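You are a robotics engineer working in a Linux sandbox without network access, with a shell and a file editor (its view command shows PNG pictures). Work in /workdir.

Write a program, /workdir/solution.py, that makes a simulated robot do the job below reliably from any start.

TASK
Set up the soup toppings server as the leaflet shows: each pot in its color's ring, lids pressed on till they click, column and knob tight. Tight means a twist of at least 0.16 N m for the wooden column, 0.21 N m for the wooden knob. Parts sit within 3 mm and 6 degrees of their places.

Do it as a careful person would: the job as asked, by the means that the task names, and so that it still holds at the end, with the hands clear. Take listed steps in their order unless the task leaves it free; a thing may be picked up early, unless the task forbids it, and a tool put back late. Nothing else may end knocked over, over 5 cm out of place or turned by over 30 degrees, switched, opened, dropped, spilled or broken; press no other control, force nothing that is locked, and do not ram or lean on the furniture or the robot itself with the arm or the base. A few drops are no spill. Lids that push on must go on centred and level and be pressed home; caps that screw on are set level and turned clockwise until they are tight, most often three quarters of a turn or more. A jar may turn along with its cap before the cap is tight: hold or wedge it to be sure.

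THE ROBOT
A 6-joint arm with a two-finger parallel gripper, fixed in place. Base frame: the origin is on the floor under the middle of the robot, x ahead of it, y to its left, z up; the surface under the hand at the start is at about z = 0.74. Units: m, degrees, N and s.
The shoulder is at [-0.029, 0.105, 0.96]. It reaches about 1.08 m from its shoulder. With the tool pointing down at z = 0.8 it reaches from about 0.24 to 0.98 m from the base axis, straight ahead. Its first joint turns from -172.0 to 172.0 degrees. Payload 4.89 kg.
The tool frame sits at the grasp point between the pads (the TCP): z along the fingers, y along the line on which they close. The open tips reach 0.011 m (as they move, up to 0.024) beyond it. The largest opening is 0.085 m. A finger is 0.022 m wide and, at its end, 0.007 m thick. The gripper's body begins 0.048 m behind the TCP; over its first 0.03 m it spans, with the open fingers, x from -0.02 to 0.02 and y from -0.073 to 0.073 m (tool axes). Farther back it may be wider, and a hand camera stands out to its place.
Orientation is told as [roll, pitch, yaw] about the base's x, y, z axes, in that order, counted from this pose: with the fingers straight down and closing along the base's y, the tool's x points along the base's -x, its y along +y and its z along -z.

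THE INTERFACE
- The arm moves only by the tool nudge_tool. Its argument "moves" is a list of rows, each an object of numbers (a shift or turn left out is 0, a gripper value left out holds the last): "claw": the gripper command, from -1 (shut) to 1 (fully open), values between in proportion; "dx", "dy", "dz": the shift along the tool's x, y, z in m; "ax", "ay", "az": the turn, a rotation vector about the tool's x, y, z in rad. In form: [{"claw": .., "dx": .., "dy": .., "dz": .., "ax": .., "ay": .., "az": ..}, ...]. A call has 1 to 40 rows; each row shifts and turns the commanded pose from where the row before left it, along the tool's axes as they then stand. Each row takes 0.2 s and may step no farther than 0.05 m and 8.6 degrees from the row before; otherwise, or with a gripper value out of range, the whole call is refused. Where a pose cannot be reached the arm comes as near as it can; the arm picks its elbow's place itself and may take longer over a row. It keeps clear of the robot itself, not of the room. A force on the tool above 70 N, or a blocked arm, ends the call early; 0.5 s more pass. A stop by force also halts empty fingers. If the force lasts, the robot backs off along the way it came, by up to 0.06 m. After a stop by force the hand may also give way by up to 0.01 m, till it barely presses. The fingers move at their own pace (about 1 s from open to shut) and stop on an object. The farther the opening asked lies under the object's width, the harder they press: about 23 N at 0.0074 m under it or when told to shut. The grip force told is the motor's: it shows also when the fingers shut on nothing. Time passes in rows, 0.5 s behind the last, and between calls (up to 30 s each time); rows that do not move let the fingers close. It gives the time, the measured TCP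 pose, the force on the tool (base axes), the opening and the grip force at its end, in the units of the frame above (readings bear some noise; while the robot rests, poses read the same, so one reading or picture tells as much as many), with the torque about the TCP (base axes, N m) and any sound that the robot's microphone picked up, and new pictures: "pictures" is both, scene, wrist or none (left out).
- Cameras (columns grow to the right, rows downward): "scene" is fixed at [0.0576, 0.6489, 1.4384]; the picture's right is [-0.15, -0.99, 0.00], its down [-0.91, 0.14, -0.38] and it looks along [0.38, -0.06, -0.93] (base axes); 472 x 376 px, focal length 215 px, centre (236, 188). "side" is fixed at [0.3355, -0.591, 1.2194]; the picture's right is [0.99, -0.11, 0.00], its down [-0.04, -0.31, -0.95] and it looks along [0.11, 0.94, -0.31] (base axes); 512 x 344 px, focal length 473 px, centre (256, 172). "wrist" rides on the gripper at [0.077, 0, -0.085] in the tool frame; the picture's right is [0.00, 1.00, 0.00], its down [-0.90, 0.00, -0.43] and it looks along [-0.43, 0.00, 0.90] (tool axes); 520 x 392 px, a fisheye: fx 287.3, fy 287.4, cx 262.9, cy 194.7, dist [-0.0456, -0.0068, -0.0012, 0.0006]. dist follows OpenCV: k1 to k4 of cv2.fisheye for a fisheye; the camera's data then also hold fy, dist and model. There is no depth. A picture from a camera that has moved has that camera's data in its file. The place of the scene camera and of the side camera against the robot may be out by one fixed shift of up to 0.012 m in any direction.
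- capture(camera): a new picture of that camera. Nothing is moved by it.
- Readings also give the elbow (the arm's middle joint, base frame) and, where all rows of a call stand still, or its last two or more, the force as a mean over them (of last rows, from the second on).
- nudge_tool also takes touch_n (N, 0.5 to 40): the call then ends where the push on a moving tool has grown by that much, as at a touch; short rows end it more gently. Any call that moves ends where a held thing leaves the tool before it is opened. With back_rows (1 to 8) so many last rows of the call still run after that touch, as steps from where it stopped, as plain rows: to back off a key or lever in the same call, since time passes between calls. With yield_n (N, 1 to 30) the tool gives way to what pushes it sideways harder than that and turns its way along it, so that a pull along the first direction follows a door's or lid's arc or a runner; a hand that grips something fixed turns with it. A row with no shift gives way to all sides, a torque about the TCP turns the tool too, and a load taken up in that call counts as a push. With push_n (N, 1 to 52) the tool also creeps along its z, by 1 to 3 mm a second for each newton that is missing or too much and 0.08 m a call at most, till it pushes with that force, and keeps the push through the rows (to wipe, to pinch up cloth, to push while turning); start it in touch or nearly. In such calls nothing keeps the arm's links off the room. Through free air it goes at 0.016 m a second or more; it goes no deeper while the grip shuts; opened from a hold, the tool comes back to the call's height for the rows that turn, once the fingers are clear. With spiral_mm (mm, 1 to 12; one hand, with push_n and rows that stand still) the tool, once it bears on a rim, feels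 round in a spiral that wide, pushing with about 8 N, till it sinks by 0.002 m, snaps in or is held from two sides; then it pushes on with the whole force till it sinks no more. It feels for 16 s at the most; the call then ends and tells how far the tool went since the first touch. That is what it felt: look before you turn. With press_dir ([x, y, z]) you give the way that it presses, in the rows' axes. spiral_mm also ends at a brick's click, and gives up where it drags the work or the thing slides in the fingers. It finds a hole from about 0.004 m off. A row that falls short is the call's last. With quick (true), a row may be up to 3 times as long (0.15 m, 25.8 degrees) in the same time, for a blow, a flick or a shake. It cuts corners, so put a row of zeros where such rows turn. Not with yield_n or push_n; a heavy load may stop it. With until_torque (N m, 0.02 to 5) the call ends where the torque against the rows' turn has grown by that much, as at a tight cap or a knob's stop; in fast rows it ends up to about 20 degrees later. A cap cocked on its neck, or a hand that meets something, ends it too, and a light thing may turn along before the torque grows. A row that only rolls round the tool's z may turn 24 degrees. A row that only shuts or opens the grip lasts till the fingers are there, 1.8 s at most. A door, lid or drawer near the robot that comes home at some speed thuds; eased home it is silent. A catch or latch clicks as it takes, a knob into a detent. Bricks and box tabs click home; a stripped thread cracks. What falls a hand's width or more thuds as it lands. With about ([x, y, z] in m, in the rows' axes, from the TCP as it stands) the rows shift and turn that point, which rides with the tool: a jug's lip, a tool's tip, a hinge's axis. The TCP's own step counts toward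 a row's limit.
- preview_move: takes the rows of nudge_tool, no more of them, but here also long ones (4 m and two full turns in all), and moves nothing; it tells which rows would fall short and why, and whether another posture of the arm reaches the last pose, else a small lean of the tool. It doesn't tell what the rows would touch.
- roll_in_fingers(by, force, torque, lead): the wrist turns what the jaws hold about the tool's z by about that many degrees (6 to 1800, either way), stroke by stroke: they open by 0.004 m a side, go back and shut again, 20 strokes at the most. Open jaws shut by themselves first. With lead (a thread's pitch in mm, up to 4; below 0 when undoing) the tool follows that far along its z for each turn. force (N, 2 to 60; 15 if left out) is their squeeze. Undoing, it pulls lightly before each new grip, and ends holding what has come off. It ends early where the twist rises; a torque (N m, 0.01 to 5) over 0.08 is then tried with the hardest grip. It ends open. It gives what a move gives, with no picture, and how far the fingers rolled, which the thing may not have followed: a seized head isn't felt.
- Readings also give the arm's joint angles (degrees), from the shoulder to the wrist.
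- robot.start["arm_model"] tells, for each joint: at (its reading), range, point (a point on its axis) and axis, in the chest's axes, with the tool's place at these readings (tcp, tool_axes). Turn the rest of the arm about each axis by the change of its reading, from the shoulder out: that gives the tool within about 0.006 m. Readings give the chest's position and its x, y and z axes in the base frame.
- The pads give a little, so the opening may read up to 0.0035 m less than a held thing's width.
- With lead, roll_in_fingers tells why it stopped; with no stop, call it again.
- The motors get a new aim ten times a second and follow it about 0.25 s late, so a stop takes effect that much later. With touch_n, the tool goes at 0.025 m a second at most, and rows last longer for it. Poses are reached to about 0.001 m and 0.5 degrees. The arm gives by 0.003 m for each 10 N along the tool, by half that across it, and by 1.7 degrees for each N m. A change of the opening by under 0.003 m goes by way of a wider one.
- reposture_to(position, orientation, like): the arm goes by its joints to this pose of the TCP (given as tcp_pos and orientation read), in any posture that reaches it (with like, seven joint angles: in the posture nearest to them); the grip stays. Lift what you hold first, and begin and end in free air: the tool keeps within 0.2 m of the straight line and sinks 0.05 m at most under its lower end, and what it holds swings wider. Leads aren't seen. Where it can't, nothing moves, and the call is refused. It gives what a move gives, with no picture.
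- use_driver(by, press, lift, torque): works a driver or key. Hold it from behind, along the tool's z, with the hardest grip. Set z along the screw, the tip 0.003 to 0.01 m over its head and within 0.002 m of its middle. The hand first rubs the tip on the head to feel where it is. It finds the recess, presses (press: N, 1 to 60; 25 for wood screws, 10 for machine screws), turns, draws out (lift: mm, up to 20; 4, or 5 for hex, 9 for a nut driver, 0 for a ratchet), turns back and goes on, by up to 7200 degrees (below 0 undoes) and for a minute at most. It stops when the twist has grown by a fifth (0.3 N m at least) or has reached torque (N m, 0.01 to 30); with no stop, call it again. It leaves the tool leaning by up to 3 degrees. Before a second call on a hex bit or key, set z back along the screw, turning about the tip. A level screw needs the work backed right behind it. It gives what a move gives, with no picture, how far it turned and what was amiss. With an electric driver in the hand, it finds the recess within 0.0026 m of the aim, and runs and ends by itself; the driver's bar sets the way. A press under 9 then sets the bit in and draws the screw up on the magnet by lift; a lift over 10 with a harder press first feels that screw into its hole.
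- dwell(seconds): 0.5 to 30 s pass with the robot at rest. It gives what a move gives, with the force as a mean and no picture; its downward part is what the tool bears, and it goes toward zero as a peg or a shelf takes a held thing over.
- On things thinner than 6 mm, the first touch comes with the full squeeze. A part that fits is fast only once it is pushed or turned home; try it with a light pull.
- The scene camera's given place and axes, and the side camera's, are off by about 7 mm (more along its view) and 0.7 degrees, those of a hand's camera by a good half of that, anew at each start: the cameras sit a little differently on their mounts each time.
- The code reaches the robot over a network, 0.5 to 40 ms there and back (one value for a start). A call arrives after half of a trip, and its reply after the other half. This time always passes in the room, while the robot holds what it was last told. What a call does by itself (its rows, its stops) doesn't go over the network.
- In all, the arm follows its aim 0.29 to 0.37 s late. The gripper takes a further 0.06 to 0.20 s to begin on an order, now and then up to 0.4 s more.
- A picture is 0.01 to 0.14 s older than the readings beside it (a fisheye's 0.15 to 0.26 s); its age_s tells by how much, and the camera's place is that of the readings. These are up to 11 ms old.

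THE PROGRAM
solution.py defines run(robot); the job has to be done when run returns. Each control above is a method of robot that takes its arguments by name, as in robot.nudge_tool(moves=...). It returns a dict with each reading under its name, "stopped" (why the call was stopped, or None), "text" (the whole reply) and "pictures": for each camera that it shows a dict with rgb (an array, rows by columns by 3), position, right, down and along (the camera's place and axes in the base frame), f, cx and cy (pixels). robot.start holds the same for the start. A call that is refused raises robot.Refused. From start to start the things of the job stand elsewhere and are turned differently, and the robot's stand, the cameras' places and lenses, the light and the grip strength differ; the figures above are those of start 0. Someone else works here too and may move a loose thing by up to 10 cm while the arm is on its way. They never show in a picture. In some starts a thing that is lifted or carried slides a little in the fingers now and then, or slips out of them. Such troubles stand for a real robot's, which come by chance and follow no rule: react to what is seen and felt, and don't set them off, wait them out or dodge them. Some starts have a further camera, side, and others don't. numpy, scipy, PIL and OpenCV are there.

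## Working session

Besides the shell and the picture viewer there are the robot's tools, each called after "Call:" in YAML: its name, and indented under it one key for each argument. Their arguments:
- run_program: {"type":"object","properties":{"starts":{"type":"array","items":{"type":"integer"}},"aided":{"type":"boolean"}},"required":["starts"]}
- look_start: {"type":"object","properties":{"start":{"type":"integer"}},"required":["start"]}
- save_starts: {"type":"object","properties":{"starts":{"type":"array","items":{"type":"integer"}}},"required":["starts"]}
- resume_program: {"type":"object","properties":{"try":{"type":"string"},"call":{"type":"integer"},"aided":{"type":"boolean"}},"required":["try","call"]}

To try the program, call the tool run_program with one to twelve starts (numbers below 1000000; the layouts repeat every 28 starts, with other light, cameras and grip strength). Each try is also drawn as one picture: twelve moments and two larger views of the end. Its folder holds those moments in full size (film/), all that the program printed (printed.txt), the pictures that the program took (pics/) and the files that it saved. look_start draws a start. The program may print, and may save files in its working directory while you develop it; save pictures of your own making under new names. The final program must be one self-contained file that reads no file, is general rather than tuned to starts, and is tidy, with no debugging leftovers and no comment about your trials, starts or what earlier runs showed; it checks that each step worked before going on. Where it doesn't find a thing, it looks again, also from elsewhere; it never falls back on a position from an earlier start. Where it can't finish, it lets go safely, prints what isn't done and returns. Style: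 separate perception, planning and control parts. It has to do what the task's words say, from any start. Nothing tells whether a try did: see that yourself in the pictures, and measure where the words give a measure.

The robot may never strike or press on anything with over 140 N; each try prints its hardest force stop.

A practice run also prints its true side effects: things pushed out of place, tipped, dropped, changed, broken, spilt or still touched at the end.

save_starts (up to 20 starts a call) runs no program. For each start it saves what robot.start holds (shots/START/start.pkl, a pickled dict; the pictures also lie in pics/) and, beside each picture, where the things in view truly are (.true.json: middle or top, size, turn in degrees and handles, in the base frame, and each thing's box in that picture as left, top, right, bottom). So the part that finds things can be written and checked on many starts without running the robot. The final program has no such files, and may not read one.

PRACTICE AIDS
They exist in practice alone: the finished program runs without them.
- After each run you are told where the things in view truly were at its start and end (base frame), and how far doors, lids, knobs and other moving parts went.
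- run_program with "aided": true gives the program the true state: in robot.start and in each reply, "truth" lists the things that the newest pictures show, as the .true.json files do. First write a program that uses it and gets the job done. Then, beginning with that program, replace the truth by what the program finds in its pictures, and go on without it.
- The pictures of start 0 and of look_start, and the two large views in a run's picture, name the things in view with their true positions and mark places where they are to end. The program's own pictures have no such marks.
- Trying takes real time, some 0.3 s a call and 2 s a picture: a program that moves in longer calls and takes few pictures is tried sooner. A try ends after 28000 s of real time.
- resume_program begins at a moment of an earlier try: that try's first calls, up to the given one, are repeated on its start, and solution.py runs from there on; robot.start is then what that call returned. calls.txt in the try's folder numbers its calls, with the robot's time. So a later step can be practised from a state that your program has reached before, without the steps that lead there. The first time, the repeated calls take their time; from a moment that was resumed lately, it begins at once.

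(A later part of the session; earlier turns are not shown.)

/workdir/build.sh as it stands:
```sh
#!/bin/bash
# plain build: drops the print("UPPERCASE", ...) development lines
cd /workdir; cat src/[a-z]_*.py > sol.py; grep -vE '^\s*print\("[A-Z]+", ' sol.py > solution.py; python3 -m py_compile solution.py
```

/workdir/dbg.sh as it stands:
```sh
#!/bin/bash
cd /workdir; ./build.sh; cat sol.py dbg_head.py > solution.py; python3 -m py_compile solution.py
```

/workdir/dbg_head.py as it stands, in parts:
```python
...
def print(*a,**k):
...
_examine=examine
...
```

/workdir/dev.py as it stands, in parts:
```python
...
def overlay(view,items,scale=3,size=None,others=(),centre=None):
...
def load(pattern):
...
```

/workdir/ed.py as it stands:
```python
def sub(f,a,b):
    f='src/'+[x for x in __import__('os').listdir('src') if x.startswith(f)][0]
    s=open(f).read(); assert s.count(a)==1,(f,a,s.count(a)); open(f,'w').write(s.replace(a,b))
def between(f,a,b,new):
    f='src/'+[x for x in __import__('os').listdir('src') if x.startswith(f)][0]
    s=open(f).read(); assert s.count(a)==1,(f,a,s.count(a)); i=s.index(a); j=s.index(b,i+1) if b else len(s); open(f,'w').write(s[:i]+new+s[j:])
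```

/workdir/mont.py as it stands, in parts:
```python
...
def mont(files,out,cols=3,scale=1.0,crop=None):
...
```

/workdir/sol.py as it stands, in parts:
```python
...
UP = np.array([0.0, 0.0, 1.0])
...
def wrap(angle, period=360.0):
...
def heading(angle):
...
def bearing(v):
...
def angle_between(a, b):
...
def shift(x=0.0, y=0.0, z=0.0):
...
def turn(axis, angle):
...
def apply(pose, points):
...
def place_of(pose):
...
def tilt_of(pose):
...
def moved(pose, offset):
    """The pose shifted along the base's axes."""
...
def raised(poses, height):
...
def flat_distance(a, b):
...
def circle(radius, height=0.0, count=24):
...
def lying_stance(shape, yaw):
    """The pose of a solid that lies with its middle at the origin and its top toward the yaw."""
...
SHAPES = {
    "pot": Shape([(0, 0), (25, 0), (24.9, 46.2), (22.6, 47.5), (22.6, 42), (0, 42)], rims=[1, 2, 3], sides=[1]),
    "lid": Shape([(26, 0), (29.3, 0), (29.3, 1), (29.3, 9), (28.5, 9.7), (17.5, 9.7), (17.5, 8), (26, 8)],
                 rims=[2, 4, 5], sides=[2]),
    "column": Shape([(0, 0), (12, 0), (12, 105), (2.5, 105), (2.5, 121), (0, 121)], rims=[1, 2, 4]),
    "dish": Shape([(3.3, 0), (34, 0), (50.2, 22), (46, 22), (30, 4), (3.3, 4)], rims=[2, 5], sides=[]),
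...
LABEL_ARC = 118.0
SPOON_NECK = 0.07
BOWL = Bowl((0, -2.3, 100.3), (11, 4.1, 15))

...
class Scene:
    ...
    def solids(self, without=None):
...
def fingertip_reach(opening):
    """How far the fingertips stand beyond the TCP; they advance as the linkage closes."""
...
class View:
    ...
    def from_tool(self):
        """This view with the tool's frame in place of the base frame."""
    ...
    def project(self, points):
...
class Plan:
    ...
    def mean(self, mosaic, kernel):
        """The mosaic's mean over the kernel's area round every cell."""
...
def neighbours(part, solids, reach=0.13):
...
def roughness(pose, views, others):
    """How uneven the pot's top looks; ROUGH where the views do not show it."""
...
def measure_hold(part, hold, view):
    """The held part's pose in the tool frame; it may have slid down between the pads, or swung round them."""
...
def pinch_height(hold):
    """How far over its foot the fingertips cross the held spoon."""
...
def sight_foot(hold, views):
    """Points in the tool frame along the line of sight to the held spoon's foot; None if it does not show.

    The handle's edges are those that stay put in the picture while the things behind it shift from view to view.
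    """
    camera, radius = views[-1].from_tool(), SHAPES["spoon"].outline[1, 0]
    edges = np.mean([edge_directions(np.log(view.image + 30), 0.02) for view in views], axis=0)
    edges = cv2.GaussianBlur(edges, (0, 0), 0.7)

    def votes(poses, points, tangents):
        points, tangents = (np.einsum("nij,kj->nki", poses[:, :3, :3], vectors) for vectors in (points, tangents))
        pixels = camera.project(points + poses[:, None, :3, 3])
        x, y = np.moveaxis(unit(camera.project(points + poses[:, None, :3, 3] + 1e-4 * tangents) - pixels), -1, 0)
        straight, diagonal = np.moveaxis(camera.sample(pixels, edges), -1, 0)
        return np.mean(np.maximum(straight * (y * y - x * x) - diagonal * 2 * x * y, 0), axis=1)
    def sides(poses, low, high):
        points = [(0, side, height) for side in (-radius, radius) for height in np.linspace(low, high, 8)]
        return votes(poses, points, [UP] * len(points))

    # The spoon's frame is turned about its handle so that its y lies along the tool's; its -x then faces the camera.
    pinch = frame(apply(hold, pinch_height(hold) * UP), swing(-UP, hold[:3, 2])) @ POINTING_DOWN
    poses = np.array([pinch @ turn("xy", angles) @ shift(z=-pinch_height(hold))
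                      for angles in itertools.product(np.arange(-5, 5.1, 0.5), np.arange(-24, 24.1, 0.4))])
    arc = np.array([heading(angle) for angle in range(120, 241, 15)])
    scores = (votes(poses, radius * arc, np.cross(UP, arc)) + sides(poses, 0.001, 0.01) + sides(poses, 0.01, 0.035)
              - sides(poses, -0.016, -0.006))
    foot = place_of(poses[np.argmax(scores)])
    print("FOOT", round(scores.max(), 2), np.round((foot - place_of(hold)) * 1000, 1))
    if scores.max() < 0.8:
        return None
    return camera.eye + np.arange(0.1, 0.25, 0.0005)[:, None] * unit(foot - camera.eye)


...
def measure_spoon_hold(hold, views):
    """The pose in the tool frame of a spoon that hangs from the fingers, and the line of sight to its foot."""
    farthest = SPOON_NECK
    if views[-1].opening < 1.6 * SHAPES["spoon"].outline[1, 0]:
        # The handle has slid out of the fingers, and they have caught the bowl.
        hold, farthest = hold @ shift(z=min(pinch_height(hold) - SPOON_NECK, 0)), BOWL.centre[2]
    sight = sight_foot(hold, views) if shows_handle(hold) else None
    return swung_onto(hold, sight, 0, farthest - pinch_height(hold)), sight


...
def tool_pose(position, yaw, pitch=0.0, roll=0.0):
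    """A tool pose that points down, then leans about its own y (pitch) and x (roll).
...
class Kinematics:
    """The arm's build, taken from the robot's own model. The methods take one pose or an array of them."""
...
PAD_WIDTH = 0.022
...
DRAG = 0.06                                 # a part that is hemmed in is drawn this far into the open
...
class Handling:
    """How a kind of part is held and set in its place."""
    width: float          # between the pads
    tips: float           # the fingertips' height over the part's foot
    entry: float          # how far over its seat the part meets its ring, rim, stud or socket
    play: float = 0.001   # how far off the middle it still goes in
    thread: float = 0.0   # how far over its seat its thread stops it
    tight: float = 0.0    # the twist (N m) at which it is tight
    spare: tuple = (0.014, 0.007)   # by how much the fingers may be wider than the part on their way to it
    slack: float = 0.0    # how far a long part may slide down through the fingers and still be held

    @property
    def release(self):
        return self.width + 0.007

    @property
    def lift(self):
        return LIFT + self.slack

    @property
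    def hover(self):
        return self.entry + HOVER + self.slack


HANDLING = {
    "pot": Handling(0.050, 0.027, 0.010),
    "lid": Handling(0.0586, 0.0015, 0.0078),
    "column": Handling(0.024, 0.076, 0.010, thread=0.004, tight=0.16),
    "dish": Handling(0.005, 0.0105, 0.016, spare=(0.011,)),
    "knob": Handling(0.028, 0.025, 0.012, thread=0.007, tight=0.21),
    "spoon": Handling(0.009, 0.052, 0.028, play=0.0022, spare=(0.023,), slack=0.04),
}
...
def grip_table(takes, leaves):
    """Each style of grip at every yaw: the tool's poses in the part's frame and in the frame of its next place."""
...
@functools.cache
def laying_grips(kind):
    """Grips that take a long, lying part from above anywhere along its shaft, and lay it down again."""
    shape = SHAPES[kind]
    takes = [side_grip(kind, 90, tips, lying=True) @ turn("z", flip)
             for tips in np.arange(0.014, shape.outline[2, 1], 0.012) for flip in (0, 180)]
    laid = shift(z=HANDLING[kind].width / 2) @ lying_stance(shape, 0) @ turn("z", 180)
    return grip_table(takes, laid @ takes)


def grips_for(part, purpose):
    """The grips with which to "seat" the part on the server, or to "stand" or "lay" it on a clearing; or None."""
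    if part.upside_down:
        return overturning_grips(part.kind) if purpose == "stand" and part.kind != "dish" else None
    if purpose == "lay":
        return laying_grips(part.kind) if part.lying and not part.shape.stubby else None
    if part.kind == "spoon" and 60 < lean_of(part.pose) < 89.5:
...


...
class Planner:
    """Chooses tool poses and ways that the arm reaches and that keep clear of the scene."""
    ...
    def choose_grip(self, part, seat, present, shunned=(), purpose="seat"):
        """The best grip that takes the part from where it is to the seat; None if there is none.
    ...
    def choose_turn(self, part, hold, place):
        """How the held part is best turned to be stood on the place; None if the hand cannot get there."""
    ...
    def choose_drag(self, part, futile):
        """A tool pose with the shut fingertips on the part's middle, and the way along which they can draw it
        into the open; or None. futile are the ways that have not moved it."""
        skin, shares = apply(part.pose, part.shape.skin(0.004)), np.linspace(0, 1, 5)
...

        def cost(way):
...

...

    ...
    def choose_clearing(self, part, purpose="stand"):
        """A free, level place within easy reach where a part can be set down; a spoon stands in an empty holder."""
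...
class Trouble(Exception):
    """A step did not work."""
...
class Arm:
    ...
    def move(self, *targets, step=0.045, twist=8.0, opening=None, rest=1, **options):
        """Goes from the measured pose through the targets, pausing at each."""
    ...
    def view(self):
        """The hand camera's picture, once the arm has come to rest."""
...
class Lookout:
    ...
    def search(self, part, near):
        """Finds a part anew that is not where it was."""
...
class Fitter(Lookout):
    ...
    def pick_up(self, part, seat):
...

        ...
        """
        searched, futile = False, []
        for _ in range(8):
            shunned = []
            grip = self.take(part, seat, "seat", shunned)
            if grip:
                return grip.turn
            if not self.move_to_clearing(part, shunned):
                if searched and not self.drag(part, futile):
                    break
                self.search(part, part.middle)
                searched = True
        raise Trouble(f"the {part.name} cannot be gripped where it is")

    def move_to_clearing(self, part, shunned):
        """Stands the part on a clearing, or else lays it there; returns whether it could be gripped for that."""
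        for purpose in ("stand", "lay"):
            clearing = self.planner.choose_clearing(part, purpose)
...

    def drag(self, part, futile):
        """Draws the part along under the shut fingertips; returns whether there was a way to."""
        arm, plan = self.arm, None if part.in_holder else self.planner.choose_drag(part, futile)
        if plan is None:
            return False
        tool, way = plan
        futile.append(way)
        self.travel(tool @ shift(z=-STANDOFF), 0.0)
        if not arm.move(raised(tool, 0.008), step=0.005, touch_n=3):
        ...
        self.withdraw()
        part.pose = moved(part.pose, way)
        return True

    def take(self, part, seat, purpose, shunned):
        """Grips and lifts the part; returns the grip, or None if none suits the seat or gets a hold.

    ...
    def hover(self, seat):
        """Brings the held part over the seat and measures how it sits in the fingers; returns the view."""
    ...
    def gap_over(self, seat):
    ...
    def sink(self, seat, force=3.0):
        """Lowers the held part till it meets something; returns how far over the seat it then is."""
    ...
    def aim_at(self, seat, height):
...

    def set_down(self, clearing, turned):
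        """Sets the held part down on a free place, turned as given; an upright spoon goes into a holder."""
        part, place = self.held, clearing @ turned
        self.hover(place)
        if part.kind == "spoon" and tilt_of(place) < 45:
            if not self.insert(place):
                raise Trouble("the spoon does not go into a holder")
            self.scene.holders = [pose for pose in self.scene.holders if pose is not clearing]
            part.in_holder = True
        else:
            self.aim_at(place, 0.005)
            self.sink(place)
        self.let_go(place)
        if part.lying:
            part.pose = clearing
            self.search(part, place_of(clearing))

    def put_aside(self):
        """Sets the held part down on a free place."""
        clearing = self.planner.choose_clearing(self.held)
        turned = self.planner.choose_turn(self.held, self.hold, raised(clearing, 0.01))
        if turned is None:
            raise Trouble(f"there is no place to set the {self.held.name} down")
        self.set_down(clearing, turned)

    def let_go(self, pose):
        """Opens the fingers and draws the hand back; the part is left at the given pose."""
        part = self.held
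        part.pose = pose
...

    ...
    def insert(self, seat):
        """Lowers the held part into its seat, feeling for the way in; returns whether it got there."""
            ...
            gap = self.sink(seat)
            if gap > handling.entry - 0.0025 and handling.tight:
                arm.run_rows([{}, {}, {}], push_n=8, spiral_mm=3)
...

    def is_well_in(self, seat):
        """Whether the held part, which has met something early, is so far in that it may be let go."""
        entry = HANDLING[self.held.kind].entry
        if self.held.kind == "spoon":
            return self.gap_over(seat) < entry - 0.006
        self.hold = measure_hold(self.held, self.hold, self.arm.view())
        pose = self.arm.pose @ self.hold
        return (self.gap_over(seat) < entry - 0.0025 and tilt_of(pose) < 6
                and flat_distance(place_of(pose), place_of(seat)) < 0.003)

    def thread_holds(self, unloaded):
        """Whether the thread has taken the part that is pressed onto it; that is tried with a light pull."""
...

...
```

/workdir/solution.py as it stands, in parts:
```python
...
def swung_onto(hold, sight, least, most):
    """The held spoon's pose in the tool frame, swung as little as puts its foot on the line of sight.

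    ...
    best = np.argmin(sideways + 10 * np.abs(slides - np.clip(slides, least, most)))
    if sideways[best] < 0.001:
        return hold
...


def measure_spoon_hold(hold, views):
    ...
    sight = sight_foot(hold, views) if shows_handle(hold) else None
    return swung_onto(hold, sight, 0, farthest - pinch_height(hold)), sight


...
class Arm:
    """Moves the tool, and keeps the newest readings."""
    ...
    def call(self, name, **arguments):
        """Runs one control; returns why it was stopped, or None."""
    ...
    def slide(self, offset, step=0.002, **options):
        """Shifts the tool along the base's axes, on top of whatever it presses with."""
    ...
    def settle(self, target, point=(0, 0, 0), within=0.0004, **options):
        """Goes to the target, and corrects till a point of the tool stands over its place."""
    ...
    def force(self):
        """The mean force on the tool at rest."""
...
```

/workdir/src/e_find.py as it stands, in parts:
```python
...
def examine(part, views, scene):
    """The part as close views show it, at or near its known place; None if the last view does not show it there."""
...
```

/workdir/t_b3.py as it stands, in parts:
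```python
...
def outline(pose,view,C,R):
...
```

View /workdir/runs/028_start52/film.png

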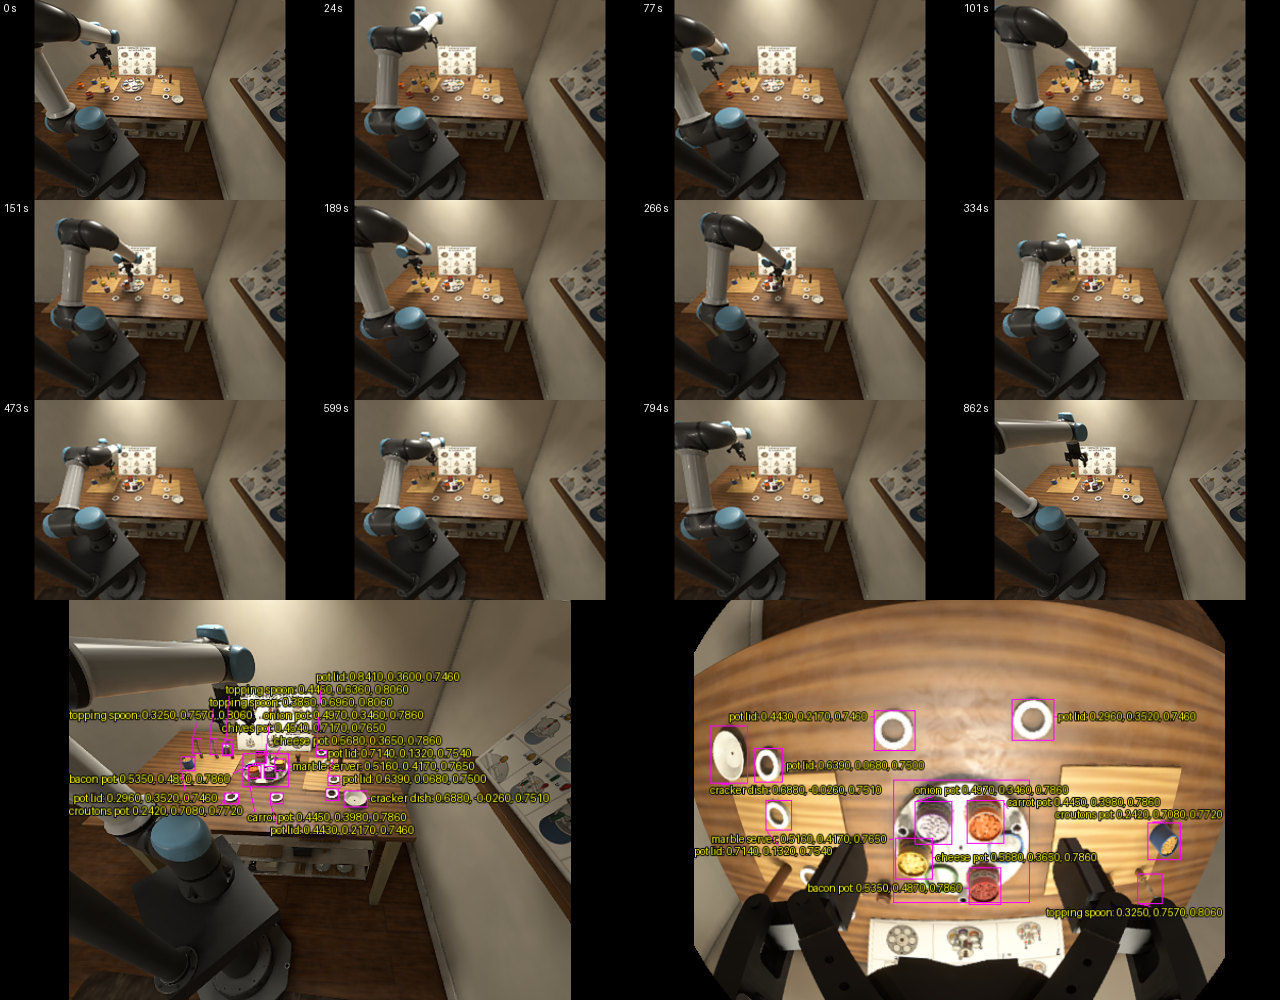

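```bash
cd /workdir; ./dbg.sh; cat > t_a5.py <<'E'
from dev import *
import sol,sys
sol.print=lambda *a,**k: LAST.append(a)
LAST=[]
ims=[];res=[]
for f in sorted(glob.glob(sys.argv[1] if len(sys.argv)>1 else 'runs/028_start*/*spoonhold.pkl')):
    hold,views,T=load(f)
    T=hold if T is None else T
    h,s=measure_spoon_hold(hold,views[-3:]); c=views[-1].from_tool()
    pt=c.project(place_of(T)); ps=None if s is None else c.project(s[100])
    print(f[9:-14],LAST[-1][1],None if s is None else np.round(ps-pt,1),round(pinch_height(T)*1000),views[-1].opening)
    if s is not None: res.append(ps-pt)
    im=np.mean([v.rgb for v in views[-3:]],0).astype(np.uint8)
    im=cv2.resize(im[:,:,::-1],None,fx=3,fy=3,interpolation=cv2.INTER_CUBIC)
    if s is not None: cv2.circle(im,tuple(((ps+.5)*3).astype(int).tolist()),2,(255,255,0),-1)
    cv2.circle(im,tuple(((pt+.5)*3).astype(int).tolist()),2,(0,0,255),-1)
    x=int(c.project(np.array([0,0,.06]))[0]*3); ims.append(im[440:760,x-75:x+75])
print(np.median(res,0),np.median(np.abs(res-np.median(res,0)),0))
mont(ims,'v/v1.png',10)
E
python3 t_a5.py
```

```text
start0/d0592 2.5 [0.7 0. ] 52 0.0089
start0/d0635 2.0 [1.5 2. ] 51 0.0088
start0/d0685 1.94 [0.  1.1] 52 0.0088
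start0/d0726 1.7 [0.8 2.5] 76 0.0034
start0/d0803 1.78 [-0.3  2.2] 60 0.0087
start0/d0864 1.88 [-0.3  1.1] 62 0.0089
start0/d0920 1.93 [0.3 0.3] 61 0.0086
start0/d0969 1.78 [2.6 0.4] 77 0.0048
start0/d1027 1.73 [-0.1 -1.1] 57 0.0088
start0/d1074 2.27 [0.6 1.7] 57 0.0089
start0/d1132 1.68 [3.3 1.1] 84 0.0047
start0/d1193 1.39 [-2.2 56.9] 93 0.0048
start11/d0635 2.48 [0.  1.5] 52 0.0089
start11/d0681 2.1 [-0.7 -0.5] 52 0.0088
start11/d0711 1.98 [0.  1.5] 51 0.0087
start6/d0595 1.86 [-0.7 -0. ] 53 0.0088
start6/d0643 2.08 [0.7 0. ] 52 0.0089
start6/d0672 1.71 [-0.8 -0. ] 51 0.0089
start6/d0701 2.31 [0.  2.3] 51 0.009
start6/d0745 1.61 [-2.   1.5] 83 0.005
start6/d0792 1.82 [2.1 0.7] 62 0.0087
start6/d0853 2.28 [-0.9  1. ] 55 0.0092
start6/d0903 1.73 [-0.1  0.3] 61 0.0087
start6/d0956 1.77 [0.6 1.3] 93 0.0051
start6/d0999 1.79 [1.1 1.2] 93 0.0051
start6/d1038 2.12 [1.  1.8] 93 0.0051
start6/d1069 2.14 [1.1 2.4] 93 0.0051
[0.0311 1.093 ] [0.7359 0.7707]
```

View /workdir/v/v1.png

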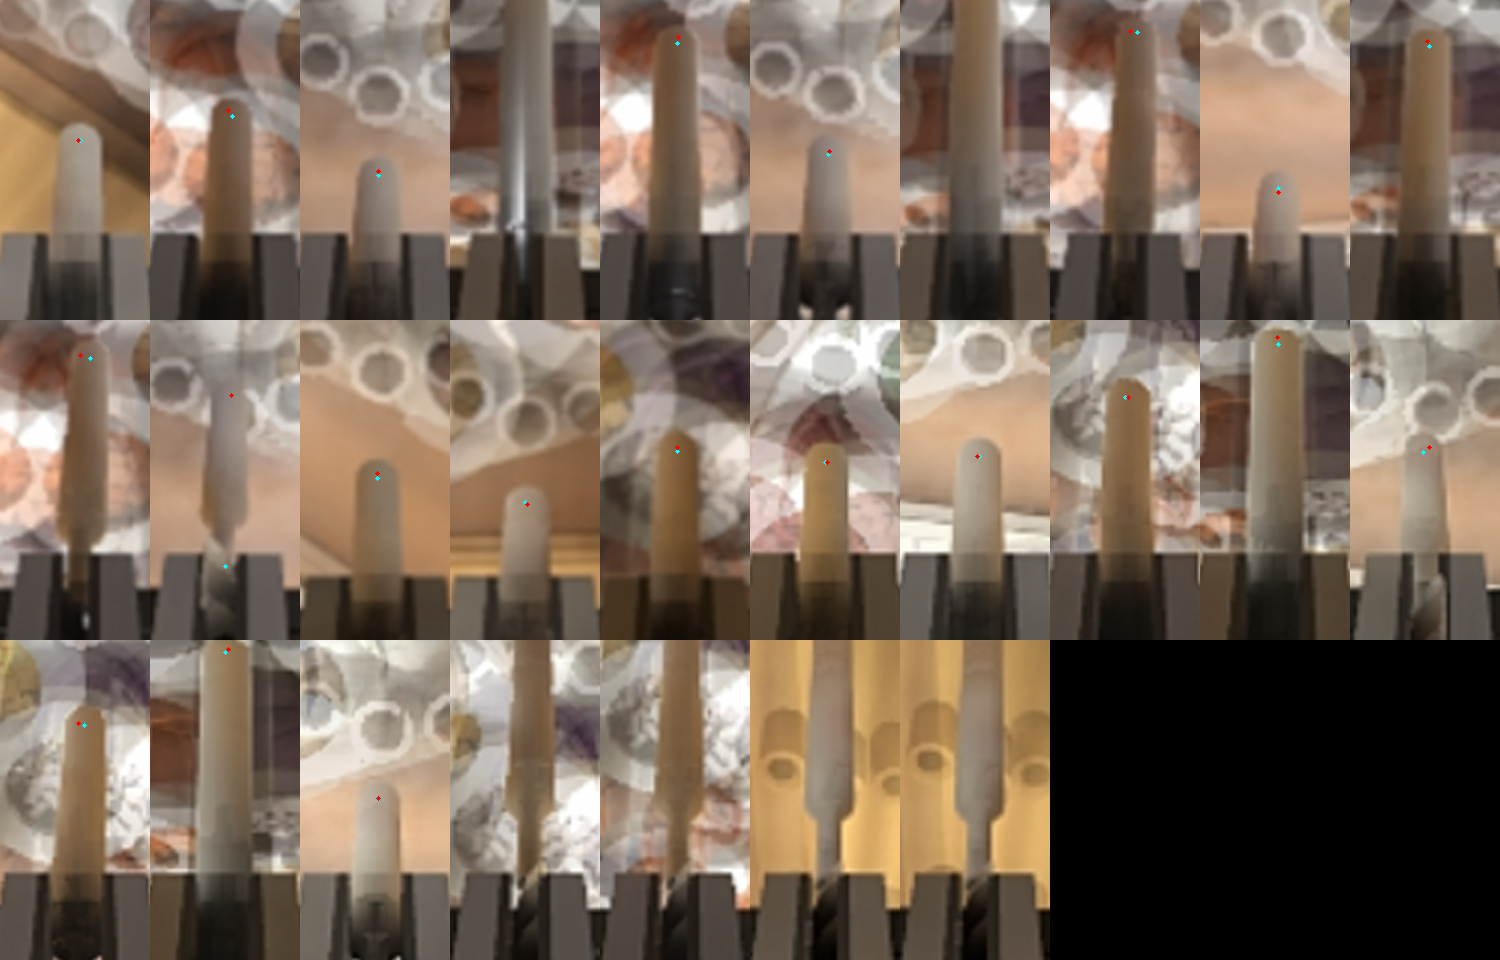

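```bash
cd /workdir; cat > e4.py <<'E'
from ed import *
sub('e_','''    camera, radius = views[-1].from_tool(), SHAPES["spoon"].outline[1, 0]
''','''    camera, radius = views[-1].from_tool(), 0.0039    # the handle tapers a little toward its foot
''')
sub('e_','''        points = [(0, side, height) for side in (-radius, radius) for height in np.linspace(low, high, 8)]
''','''        points = [(0, side * (radius + 0.01 * z), z) for side in (-1, 1) for z in np.linspace(low, high, 8)]
''')
sub('e_','''    arc = np.array([heading(angle)''','''    fingertips = camera.project(np.array([0.014, 0, fingertip_reach(0)]))
    poses = poses[camera.project(poses[:, :3, 3])[:, 1] < fingertips[1]]
    arc = np.array([heading(angle)''')
sub('e_','''print("FOOT", round(scores.max(), 2), ''','''print("FOOT", round(scores.max(), 2), round(scores[np.linalg.norm(poses[:, :3, 3] - foot, axis=1) > 0.004].max(), 2), ''')
sub('c_','SPOON_NECK = 0.07\n','SPOON_SHOULDER = 0.068\n')
sub('e_','''    farthest = SPOON_NECK
''','''    farthest = SPOON_SHOULDER
''')
sub('e_','min(pinch_height(hold) - SPOON_NECK, 0)), BOWL.centre[2]','min(pinch_height(hold) - SPOON_SHOULDER - 0.006, 0)), BOWL.centre[2]')
sub('h_','''    slack: float = 0.0 ''','''    bite: float = 0.0025  # how much deeper than its entry it must be, to be surely in
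    slack: float = 0.0 ''')
sub('h_','spare=(0.023,), slack=0.04','spare=(0.023,), bite=0.006, slack=0.04')
s=open('src/m_task.py').read().replace('handling.entry - 0.0025','handling.entry - handling.bite'); open('src/m_task.py','w').write(s)
between('m_','    def is_well_in(','    def thread_holds(','''    def is_well_in(self, seat):
        """Whether the held part, which has met something early, is so far in that it may be let go."""
        handling = HANDLING[self.held.kind]
        if self.held.kind == "spoon":
            return True
        self.hold = measure_hold(self.held, self.hold, self.arm.view())
        pose = self.arm.pose @ self.hold
        return (self.gap_over(seat) < handling.entry - handling.bite and tilt_of(pose) < 6
                and flat_distance(place_of(pose), place_of(seat)) < 0.003)

''')
between('m_','    def set_down(','    def let_go(','''    def set_down(self, clearing, turned):
        """Sets the held part down on a free place or into an empty holder, turned as given."""
        part, place = self.held, clearing @ turned
        others = [holder for holder in self.scene.holders if holder is not clearing]
        self.hover(place)
        if len(others) == len(self.scene.holders):
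            self.aim_at(place, 0.005 + HANDLING[part.kind].slack * place[2, 2])
            self.sink(place)
        elif self.insert(place):
            self.scene.holders, part.in_holder = others, True
        else:
            self.arm.move(raised(self.arm.pose, HANDLING[part.kind].lift), step=0.012)
            self.put_aside("lay")
            return
        self.let_go(place)
        if part.lying or (part.kind == "spoon" and not part.in_holder):
            part.pose = clearing
            self.search(part, place_of(clearing))

    def put_aside(self, purpose="stand"):
        """Sets the held part down on a free place."""
        clearing = self.planner.choose_clearing(self.held, purpose)
        turned = self.planner.choose_turn(self.held, self.hold, raised(clearing, 0.01))
        if turned is None:
            raise Trouble(f"there is no place to set the {self.held.name} down")
        self.set_down(clearing, turned)

''')
between('m_','        searched, futile = False, []','    def move_to_clearing(','''        searched, futile = False, []
        for _ in range(8):
            shunned = []
            grip = self.take(part, seat, "seat", shunned)
            if grip:
                return grip.turn
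            if self.move_to_clearing(part, shunned):
                continue
            if not searched:
                self.search(part, part.middle)
                searched = True
            elif not self.drag(part, futile):
                break
        raise Trouble(f"the {part.name} cannot be gripped where it is")

''')
sub('m_','''        """Draws the part along under the shut fingertips; returns whether there was a way to."""
''','''        """Draws the part along under the shut fingertips, and finds it anew; returns whether there was a way to.

        The way is added to futile if the part has not come along, else the way back.
        """
''')
sub('m_','''        tool, way = plan
        futile.append(way)
''','''        (tool, way), before = plan, part.middle
''')
sub('m_','''        part.pose = moved(part.pose, way)
        return True
''','''        part.pose = moved(part.pose, way)
        self.search(part, part.middle)
        futile.append(way if flat_distance(part.middle, before) < DRAG / 3 else -way)
        return True
''')
sub('h_','futile are the ways that have not moved it.','futile are the ways that are no use.')
between('h_','def laying_grips(kind):','def grips_for(','''def laying_grips(kind):
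    """Grips that take a lying part from about above, anywhere along its shaft, and lay it down again."""
    shape, width = SHAPES[kind], HANDLING[kind].width
    shaft = shape.outline[np.abs(shape.outline[:, 0] - width / 2) < 0.001, 1]
    heights = [shaft.mean()] if shape.stubby else np.arange(0.03, shaft.max(), 0.012)
    takes = []
    for height, pitch, flip in itertools.product(heights, (90, 70, 110) if shape.stubby else (90,), (0, 180)):
        past = min(width / 2 - 0.0015, 0.008) - PAD_WIDTH / 2 * abs(np.cos(np.radians(pitch)))
        takes.append(tool_pose((-past, 0, height), 0, pitch) @ shift(z=-fingertip_reach(width)) @ turn("z", flip))
    laid = shift(z=width / 2) @ lying_stance(shape, 0) @ turn("z", 180)
    return grip_table(takes, laid @ takes)


''')
sub('h_','return laying_grips(part.kind) if part.lying and not part.shape.stubby else None','return laying_grips(part.kind) if part.lying and part.shape.height > part.shape.radius else None')
E
python3 - <<'E'
from sol import *
np.set_printoptions(suppress=True,precision=4)
for k in ('spoon','column'): print([apply(t,fingertip_reach(HANDLING[k].width)*UP) for t in laying_grips(k)[0][::2,0]])
E
python3 e4.py; ./dbg.sh; python3 - <<'E'
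from sol import *
np.set_printoptions(suppress=True,precision=4)
for k in ('spoon','column','pot','knob'): print([apply(t,fingertip_reach(HANDLING[k].width)*UP) for t in laying_grips(k)[0][::2,0]])
E
sed -i 's/LAST\[-1\]\[1\]/LAST[-1][1:3]/' t_a5.py; python3 t_a5.py | sed 's/np.float64//g'
```

```text
[array([-0.003,  0.   ,  0.009]), array([-0.003,  0.   ,  0.021]), array([-0.003,  0.   ,  0.033]), array([-0.003,  0.   ,  0.045]), array([-0.003,  0.   ,  0.057])]
[array([-0.008,  0.   ,  0.009]), array([-0.008,  0.   ,  0.021]), array([-0.008,  0.   ,  0.033]), array([-0.008,  0.   ,  0.045]), array([-0.008,  0.   ,  0.057]), array([-0.008,  0.   ,  0.069]), array([-0.008,  0.   ,  0.081]), array([-0.008,  0.   ,  0.093])]
[array([-0.003,  0.   ,  0.03 ]), array([-0.003,  0.   ,  0.042]), array([-0.003,  0.   ,  0.054]), array([-0.003,  0.   ,  0.066])]
[array([-0.008,  0.   ,  0.03 ]), array([-0.008,  0.   ,  0.042]), array([-0.008,  0.   ,  0.054]), array([-0.008,  0.   ,  0.066]), array([-0.008,  0.   ,  0.078]), array([-0.008,  0.   ,  0.09 ]), array([-0.008,  0.   ,  0.102])]
[array([-0.008 ,  0.    ,  0.0231]), array([-0.0042,  0.    ,  0.0231]), array([-0.0042,  0.    ,  0.0231])]
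[array([-0.008,  0.   ,  0.034]), array([-0.0042,  0.    ,  0.034 ]), array([-0.0042,  0.    ,  0.034 ])]
start0/d0592 ((2.51), (1.52)) [ 0.7 -0.5] 52 0.0089
start0/d0635 ((2.23), (1.48)) [1.5 1.5] 51 0.0088
start0/d0685 ((2.06), (1.22)) [0.  0.5] 52 0.0088
start0/d0726 ((1.99), (1.37)) [-0.1  2.2] 76 0.0034
start0/d0803 ((1.97), (1.56)) [-0.4  1.3] 60 0.0087
start0/d0864 ((1.94), (1.29)) [-1.1  0. ] 62 0.0089
start0/d0920 ((2.09), (1.7)) [ 0.2 -0.4] 61 0.0086
start0/d0969 ((1.86), (1.28)) [ 2.8 -0.3] 77 0.0048
start0/d1027 ((1.84), (1.17)) [-0.1 -1.7] 57 0.0088
start0/d1074 ((2.26), (1.61)) [0.6 0.9] 57 0.0089
start0/d1132 ((1.78), (1.26)) [3.5 0.4] 84 0.0047
start0/d1193 ((1.34), (1.2)) [-0.5 -0.7] 93 0.0048
start11/d0635 ((2.46), (1.37)) [0. 1.] 52 0.0089
start11/d0681 ((2.26), (1.36)) [-1.4 -1.1] 52 0.0088
start11/d0711 ((2.11), (1.38)) [0.  0.5] 51 0.0087
start6/d0595 ((2.04), (1.3)) [-0.7 -0.5] 53 0.0088
start6/d0643 ((2.16), (1.28)) [ 0.7 -0.5] 52 0.0089
start6/d0672 ((2.02), (1.45)) [-0.  -0.5] 51 0.0089
start6/d0701 ((2.27), (1.66)) [-0.8  1.5] 51 0.009
start6/d0745 ((1.72), (1.31)) [-2.   0.3] 83 0.005
start6/d0792 ((2.05), (1.34)) [ 2.1 -0.3] 62 0.0087
start6/d0853 ((2.3), (1.68)) [0.8 0.2] 55 0.0092
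start6/d0903 ((1.76), (1.34)) [ 0.6 -0.2] 61 0.0087
start6/d0956 ((2.05), (1.25)) [0.7 1.3] 93 0.0051
start6/d0999 ((2.09), (1.45)) [1.2 0.5] 93 0.0051
start6/d1038 ((2.25), (1.44)) [1.2 1.1] 93 0.0051
start6/d1069 ((2.37), (1.52)) [1.2 1.8] 93 0.0051
[0.2333 0.3476] [0.5982 0.781 ]
```

```bash
cd /workdir; cat > e5.py <<'E'
from ed import *
sub('h_','np.arange(0.03, shaft.max(), 0.012)','np.arange(0.009, shaft.max() - 0.008, 0.012)')
sub('e_','''    return swung_onto(hold, sight, 0, farthest - pinch_height(hold)), sight''','''    pinch = pinch_height(hold)
    return swung_onto(hold, sight, min(SPOON_SHOULDER - pinch, 0), farthest - pinch), sight''')
sub('e_','sideways[best] < 0.001:','sideways[best] < 0.0013:')
E
python3 e5.py; ./build.sh; cat >> solution.py <<'E'

def run(robot):
    arm=Arm(robot)
    def spoons():
        T=arm.reading.get('truth'); T=T.get('things') if isinstance(T,dict) else T
        return [t for t in T if 'spoon' in t['name']]
    S=[np.array(t['centre']) for t in spoons()]
    for c,push in zip(S,(0.0085,0.011,0.013)):
        d=heading(45); p=c+(0,0,0.038+0.024)-d*0.02
        t=tool_pose(p,-45)
        arm.move(raised(t,0.1),opening=0); arm.settle(t); arm.slide(d*(0.02-0.010+push),step=0.001); print(arm.force()); arm.slide(-d*0.02); arm.move(raised(t,0.1)); arm.call('dwell',seconds=3); arm.view(); print([(t['centre'],t['tilt']) for t in spoons()])
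E
```

```text
(no output)
```

Call:
run_program:
  starts: [0]
  aided: true

```text
start 0: the program ran to its end; ended at 64 s after 30 calls; force stops 0; side effects: none; picture: runs/029_start0/film.png
truly, at the start (base frame, m): marble server middle [0.419, 0.557, 0.765], turned 41.0 degrees; cheese pot middle [0.172, 0.669, 0.772], turned 142.0 degrees; chives pot middle [0.105, 0.827, 0.77], turned 116.0 degrees; bacon pot middle [0.272, 0.447, 0.764], turned 160.0 degrees; croutons pot middle [0.012, 0.594, 0.764], turned 95.0 degrees; carrot pot middle [0.237, 0.988, 0.764], turned 36.0 degrees; onion pot middle [0.079, 0.538, 0.764], turned -89.0 degrees; topping spoon middle [0.219, 0.863, 0.806], turned -45.0 degrees; topping spoon middle [0.279, 0.803, 0.806], turned -45.0 degrees; topping spoon middle [0.339, 0.743, 0.806], turned -45.0 degrees; cracker dish middle [0.652, 0.441, 0.759], turned 150.0 degrees; pot lid middle [0.378, 0.265, 0.746], turned 154.0 degrees; pot lid middle [0.352, 0.376, 0.746], turned -63.0 degrees; pot lid middle [0.561, 0.219, 0.754], turned -119.0 degrees; pot lid middle [0.522, 0.356, 0.754], turned 50.0 degrees; pot lid middle [0.792, 0.363, 0.751], turned 43.0 degrees
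truly, at the end (base frame, m): marble server middle [0.419, 0.557, 0.765], turned 41.0 degrees; cheese pot middle [0.18, 0.676, 0.772], turned 142.0 degrees; chives pot middle [0.108, 0.833, 0.77], turned 119.0 degrees; bacon pot middle [0.272, 0.447, 0.764], turned 160.0 degrees; croutons pot middle [0.012, 0.594, 0.764], turned 95.0 degrees; carrot pot middle [0.237, 0.988, 0.764], turned 36.0 degrees; onion pot middle [0.079, 0.538, 0.764], turned -89.0 degrees; topping spoon middle [0.225, 0.869, 0.806], turned -42.0 degrees; topping spoon middle [0.286, 0.809, 0.806], turned -43.0 degrees; topping spoon middle [0.346, 0.75, 0.806], turned -44.0 degrees; cracker dish middle [0.652, 0.441, 0.759], turned 150.0 degrees; pot lid middle [0.378, 0.265, 0.746], turned 154.0 degrees; pot lid middle [0.352, 0.376, 0.746], turned -63.0 degrees; pot lid middle [0.561, 0.219, 0.754], turned -119.0 degrees; pot lid middle [0.522, 0.356, 0.754], turned 50.0 degrees; pot lid middle [0.792, 0.363, 0.751], turned 43.0 degrees
[-2.99 -2.64  1.11]
[([0.222, 0.865, 0.806], 0), ([0.281, 0.805, 0.806], 0), ([0.341, 0.744, 0.806], 0)]
[-2.29 -3.3   0.42]
[([0.224, 0.868, 0.806], 0), ([0.283, 0.807, 0.806], 0), ([0.343, 0.747, 0.806], 0)]
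[-3.14 -2.31  0.38]
[([0.225, 0.869, 0.806], 0), ([0.286, 0.809, 0.806], 0), ([0.346, 0.75, 0.806], 0)]
```

```bash
cd /workdir; ./dbg.sh; cat > t_a6.py <<'E'
from dev import *
import time
start=pickle.load(open('shots/24/start.pkl','rb')); K=Kinematics(start)
for f in sorted(glob.glob('runs/028_start52/d0[123]*_examine.pkl'))[3:]:
    part,views,sc=load(f); p=[q for q in sc.parts if q.colour=='green'][0]; p.pose=examine(p,views,sc).pose
    pl=Planner(K,sc); t=time.time()
    cl=pl.choose_clearing(p,'lay'); g=pl.choose_grip(p,cl,views[-1].tool,(),'lay')
    print(f[-17:],np.round(p.middle,3),round(bearing(p.pose[:3,2])),np.round(place_of(cl),3),g and (round(g.cost,1),round(angle_between((p.pose@g.tool)[:3,2],-UP)),round(bearing((cl@g.turn)[:3,2]))),round(time.time()-t,1))
E
python3 t_a6.py; grep -n "lying" src/e_find.py | head -30; sed -n 390,460p src/e_find.py
```

```text
d0192_examine.pkl [0.467 0.772 0.766] -103 [0.289 0.499 0.748] (0.4, 1, -100) 2.0
d0210_examine.pkl [0.468 0.773 0.765] 77 [0.289 0.499 0.748] (0.4, 1, 70) 2.2
d0236_examine.pkl [0.457 0.716 0.765] 77 [0.289 0.499 0.748] (2.0, 1, 80) 2.2
d0261_examine.pkl [0.467 0.773 0.766] -103 [0.289 0.499 0.748] (0.4, 1, -110) 2.1
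d0286_examine.pkl [0.449 0.769 0.765] -102 [0.289 0.499 0.748] (0.4, 1, -110) 2.2
d0311_examine.pkl [0.465 0.749 0.766] -106 [0.289 0.499 0.748] (0.4, 1, -110) 2.1
d0336_examine.pkl [0.477 0.762 0.766] -105 [0.289 0.499 0.748] (1.3, 1, -110) 2.1
d0362_examine.pkl [0.455 0.758 0.766] -104 [0.289 0.499 0.748] (0.4, 1, -110) 2.1
d0388_examine.pkl [0.454 0.718 0.765] 64 [0.289 0.499 0.748] (3.0, 10, 70) 2.1
d0396_examine.pkl [0.454 0.718 0.766] 64 [0.289 0.499 0.748] (3.5, 10, 70) 2.2
277:    lying: object = None      # its feature when it lies on its side, if it can
285:                (0.025, 0.0475), may_lean=True, lying=vividness),
291:                   lying=dark_wood),
293:                  lying=greyness, match=0.28),
295:                 (0.014, 0.036), lying=dark_wood, may_flip=True, contrast=5.0, match=0.36),
330:def spot_lying(kind, views, plan, table, allowed, count):
334:    mosaic = plan.mosaic(views, [LOOKS[kind].lying(view) for view in views], level)
336:    stances = [lying_stance(shape, yaw) for yaw in range(0, 360, 30 if shape.stubby else 6)]
390:def measure_lying(part, views, others):
442:    either_way = part.perched or (part.strayed and LOOKS[part.kind].may_flip and not part.lying)
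447:        elif part.lying:
448:            guess.pose, guess.match = measure_lying(guess, views, others)
515:def candidates(kind, views, plan, scene, count, lying, without=None):
516:    """One after the other, credible parts of this kind, standing or lying, where no known thing is."""
517:    others, spot = scene.solids(without), spot_lying if lying else spot_standing
520:        part = Part(kind, pose, in_holder=kind == "spoon" and not lying, strayed=without is not None)
539:    for lying in (False, True)[:1 + bool(LOOKS[kind].lying)]:
540:        for part in candidates(kind, views, plan, scene, count + (3 if lying else 15), lying):
549:    found = [guess for lying in (False, True)[:1 + bool(LOOKS[part.kind].lying)]
550:             for guess in candidates(part.kind, views, plan, scene, 4 if lying else 6, lying, part)]
def measure_lying(part, views, others):
    options, blurs = fit_options(part, others), blurs_for(part, views)
    yaws = range(0, 360, 20) if part.shape.stubby else (0, -5, 5, 180)
    starts = [frame(part.middle) @ turn("z", yaw) @ frame(-part.middle) @ part.pose for yaw in yaws]
    starts = [slide_search(part.body, pose, views, 0.008, step=0.002, blur=2.0, **options) for pose in starts]
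    starts.sort(key=lambda pose: -edge_score(part.body, pose, views, blur=2.0, **options))
    poses = [fit_edges(part.body, pose, views, (0.008, 0.008, 0.006, 10, 10, 15), blurs, **options)
             for pose in starts[:4]]
    poses = [along(place_of(pose), pose[:3, 2]) for pose in poses]
    return max(((pose, edge_score(part.body, pose, views, **options)) for pose in poses), key=lambda fit: fit[1])


def measure_perched(part, views, others):
    options, blurs = fit_options(part, others), blurs_for(part, views)
    pose = fit_edges(part.body, part.pose, views, (0.008, 0.008, 0.008, 12, 12, 12), blurs, **options)
    pose = along(place_of(pose), pose[:3, 2])
    return pose, edge_score(part.body, pose, views, **options)


ROUGH = 0.04    # toppings look rougher than this, plain plastic does not


def roughness(pose, views, others):
    """How uneven the pot's top looks; ROUGH where the views do not show it."""
    ticks = np.arange(-0.012, 0.0121, 0.003)
    points = apply(pose, [(x, y, SHAPES["pot"].height - 0.002) for x in ticks for y in ticks])
    found = []
    for view in views:
        hidden = any(shape.hides(apply(inverse(where), points), apply(inverse(where), view.eye)).any()
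                     for shape, where in others)
        if unit(view.eye - points[0]) @ pose[:3, 2] > 0.35 and view.shows(points).all() and not hidden:
            levels = np.log(view.sample(view.project(points)).mean(axis=1) + 20).reshape(len(ticks), -1)
            found.append(np.mean([np.abs(np.diff(levels, 2, axis=axis)).mean() for axis in (0, 1)]))
    return np.mean(found) if found else ROUGH


def is_at_rest(part, scene, without):
    """Whether the part, as measured, touches the table, a board or a known thing, and overlaps nothing."""
    def gaps(rise):
        return scene.distance(apply(raised(part.pose, rise), part.shape.skin(0.003)), without)

    height = part.lowest - scene.table
    return (height > -0.007 and (height < BOARD + 0.007 or gaps(0).min() < 0.005)
            and min(np.mean(gaps(rise) == 0) for rise in (0, 0.003)) < 0.08)


def measure(part, views, scene, without, level_enough=1.0):
    """The part fitted to the views from its present pose; no lean is tried if it matches that well when level.

    without is the scene's own record of the part, if it has one.
    """
    others, fits = scene.solids(without), []
    either_way = part.perched or (part.strayed and LOOKS[part.kind].may_flip and not part.lying)
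    for start in (part.pose, part.pose @ part.shape.overturned)[:1 + either_way]:
        guess = dataclasses.replace(part, pose=start, views=views)
        if part.perched:
            guess.pose, guess.match = measure_perched(guess, views, others)
        elif part.lying:
            guess.pose, guess.match = measure_lying(guess, views, others)
        else:
            guess.pose, guess.match = measure_standing(guess, views, others, level_enough)
        fits.append(guess)
    best = max(fits, key=lambda fit: fit.match + 0.02 * fit.pose[2, 2] + 0.2 * is_at_rest(fit, scene, without))
    if part.strayed and part.kind == "pot":
        # Toppings show at a pot's open end, while its bottom is plain.
        ends = best.pose, best.pose @ part.shape.overturned
        best.pose = max(ends, key=lambda pose: roughness(pose, views, neighbours(part, others)))
    return best


def pot_side(pose, view, heights, others):
```

```bash
cd /workdir; cat > t_a7.py <<'E'
from dev import *
ims=[]
for f in sorted(glob.glob('runs/028_start52/d0[123]*_examine.pkl'))[3:11]:
    part,views,sc=load(f); p=[q for q in sc.parts if q.colour=='green'][0]; p.views=part.views; seen=examine(p,views,sc)
    pose=seen.pose if abs(wrap(bearing(seen.pose[:3,2])-75))<90 else seen.pose@p.shape.overturned
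    oth=neighbours(p,sc.solids(p))
    print(f[-17:],round(bearing(seen.pose[:3,2])),[[round(float(roughness(e,[v],oth)),3) for v in seen.views] for e in (pose,pose@p.shape.overturned)])
    if len(ims)<24: ims+=[overlay(v,[(p.body,pose)],2,280) for v in (seen.views+seen.views)[:6]]
mont(ims,'v/v1.png',6)
E
python3 t_a7.py
```

```text
d0192_examine.pkl 77 [[0.04, 0.04, 0.04, 0.04, 0.04, 0.04], [0.04, 0.04, 0.04, 0.04, 0.04, 0.011]]
d0210_examine.pkl 77 [[0.04, 0.04, 0.04, 0.04, 0.04, 0.04], [0.04, 0.04, 0.04, 0.04, 0.04, 0.04]]
d0236_examine.pkl 77 [[0.185, 0.04, 0.04, 0.04, 0.04, 0.04], [0.04, 0.04, 0.04, 0.04, 0.04, 0.017]]
d0261_examine.pkl -103 [[0.04, 0.04, 0.04, 0.04, 0.04, 0.04], [0.04, 0.04, 0.04, 0.04, 0.04, 0.04]]
d0286_examine.pkl 78 [[0.04, 0.04, 0.04, 0.04, 0.04, 0.04], [0.04, 0.04, 0.04, 0.04, 0.04, 0.015]]
d0311_examine.pkl 74 [[0.04, 0.04, 0.04, 0.04, 0.04, 0.04], [0.04, 0.04, 0.04, 0.04, 0.04, 0.01]]
d0336_examine.pkl 75 [[0.04, 0.04, 0.04, 0.04, 0.04, 0.04], [0.04, 0.04, 0.04, 0.04, 0.011, 0.04]]
d0362_examine.pkl 76 [[0.04, 0.04, 0.04, 0.04, 0.04, 0.04], [0.04, 0.04, 0.04, 0.04, 0.04, 0.014]]
```

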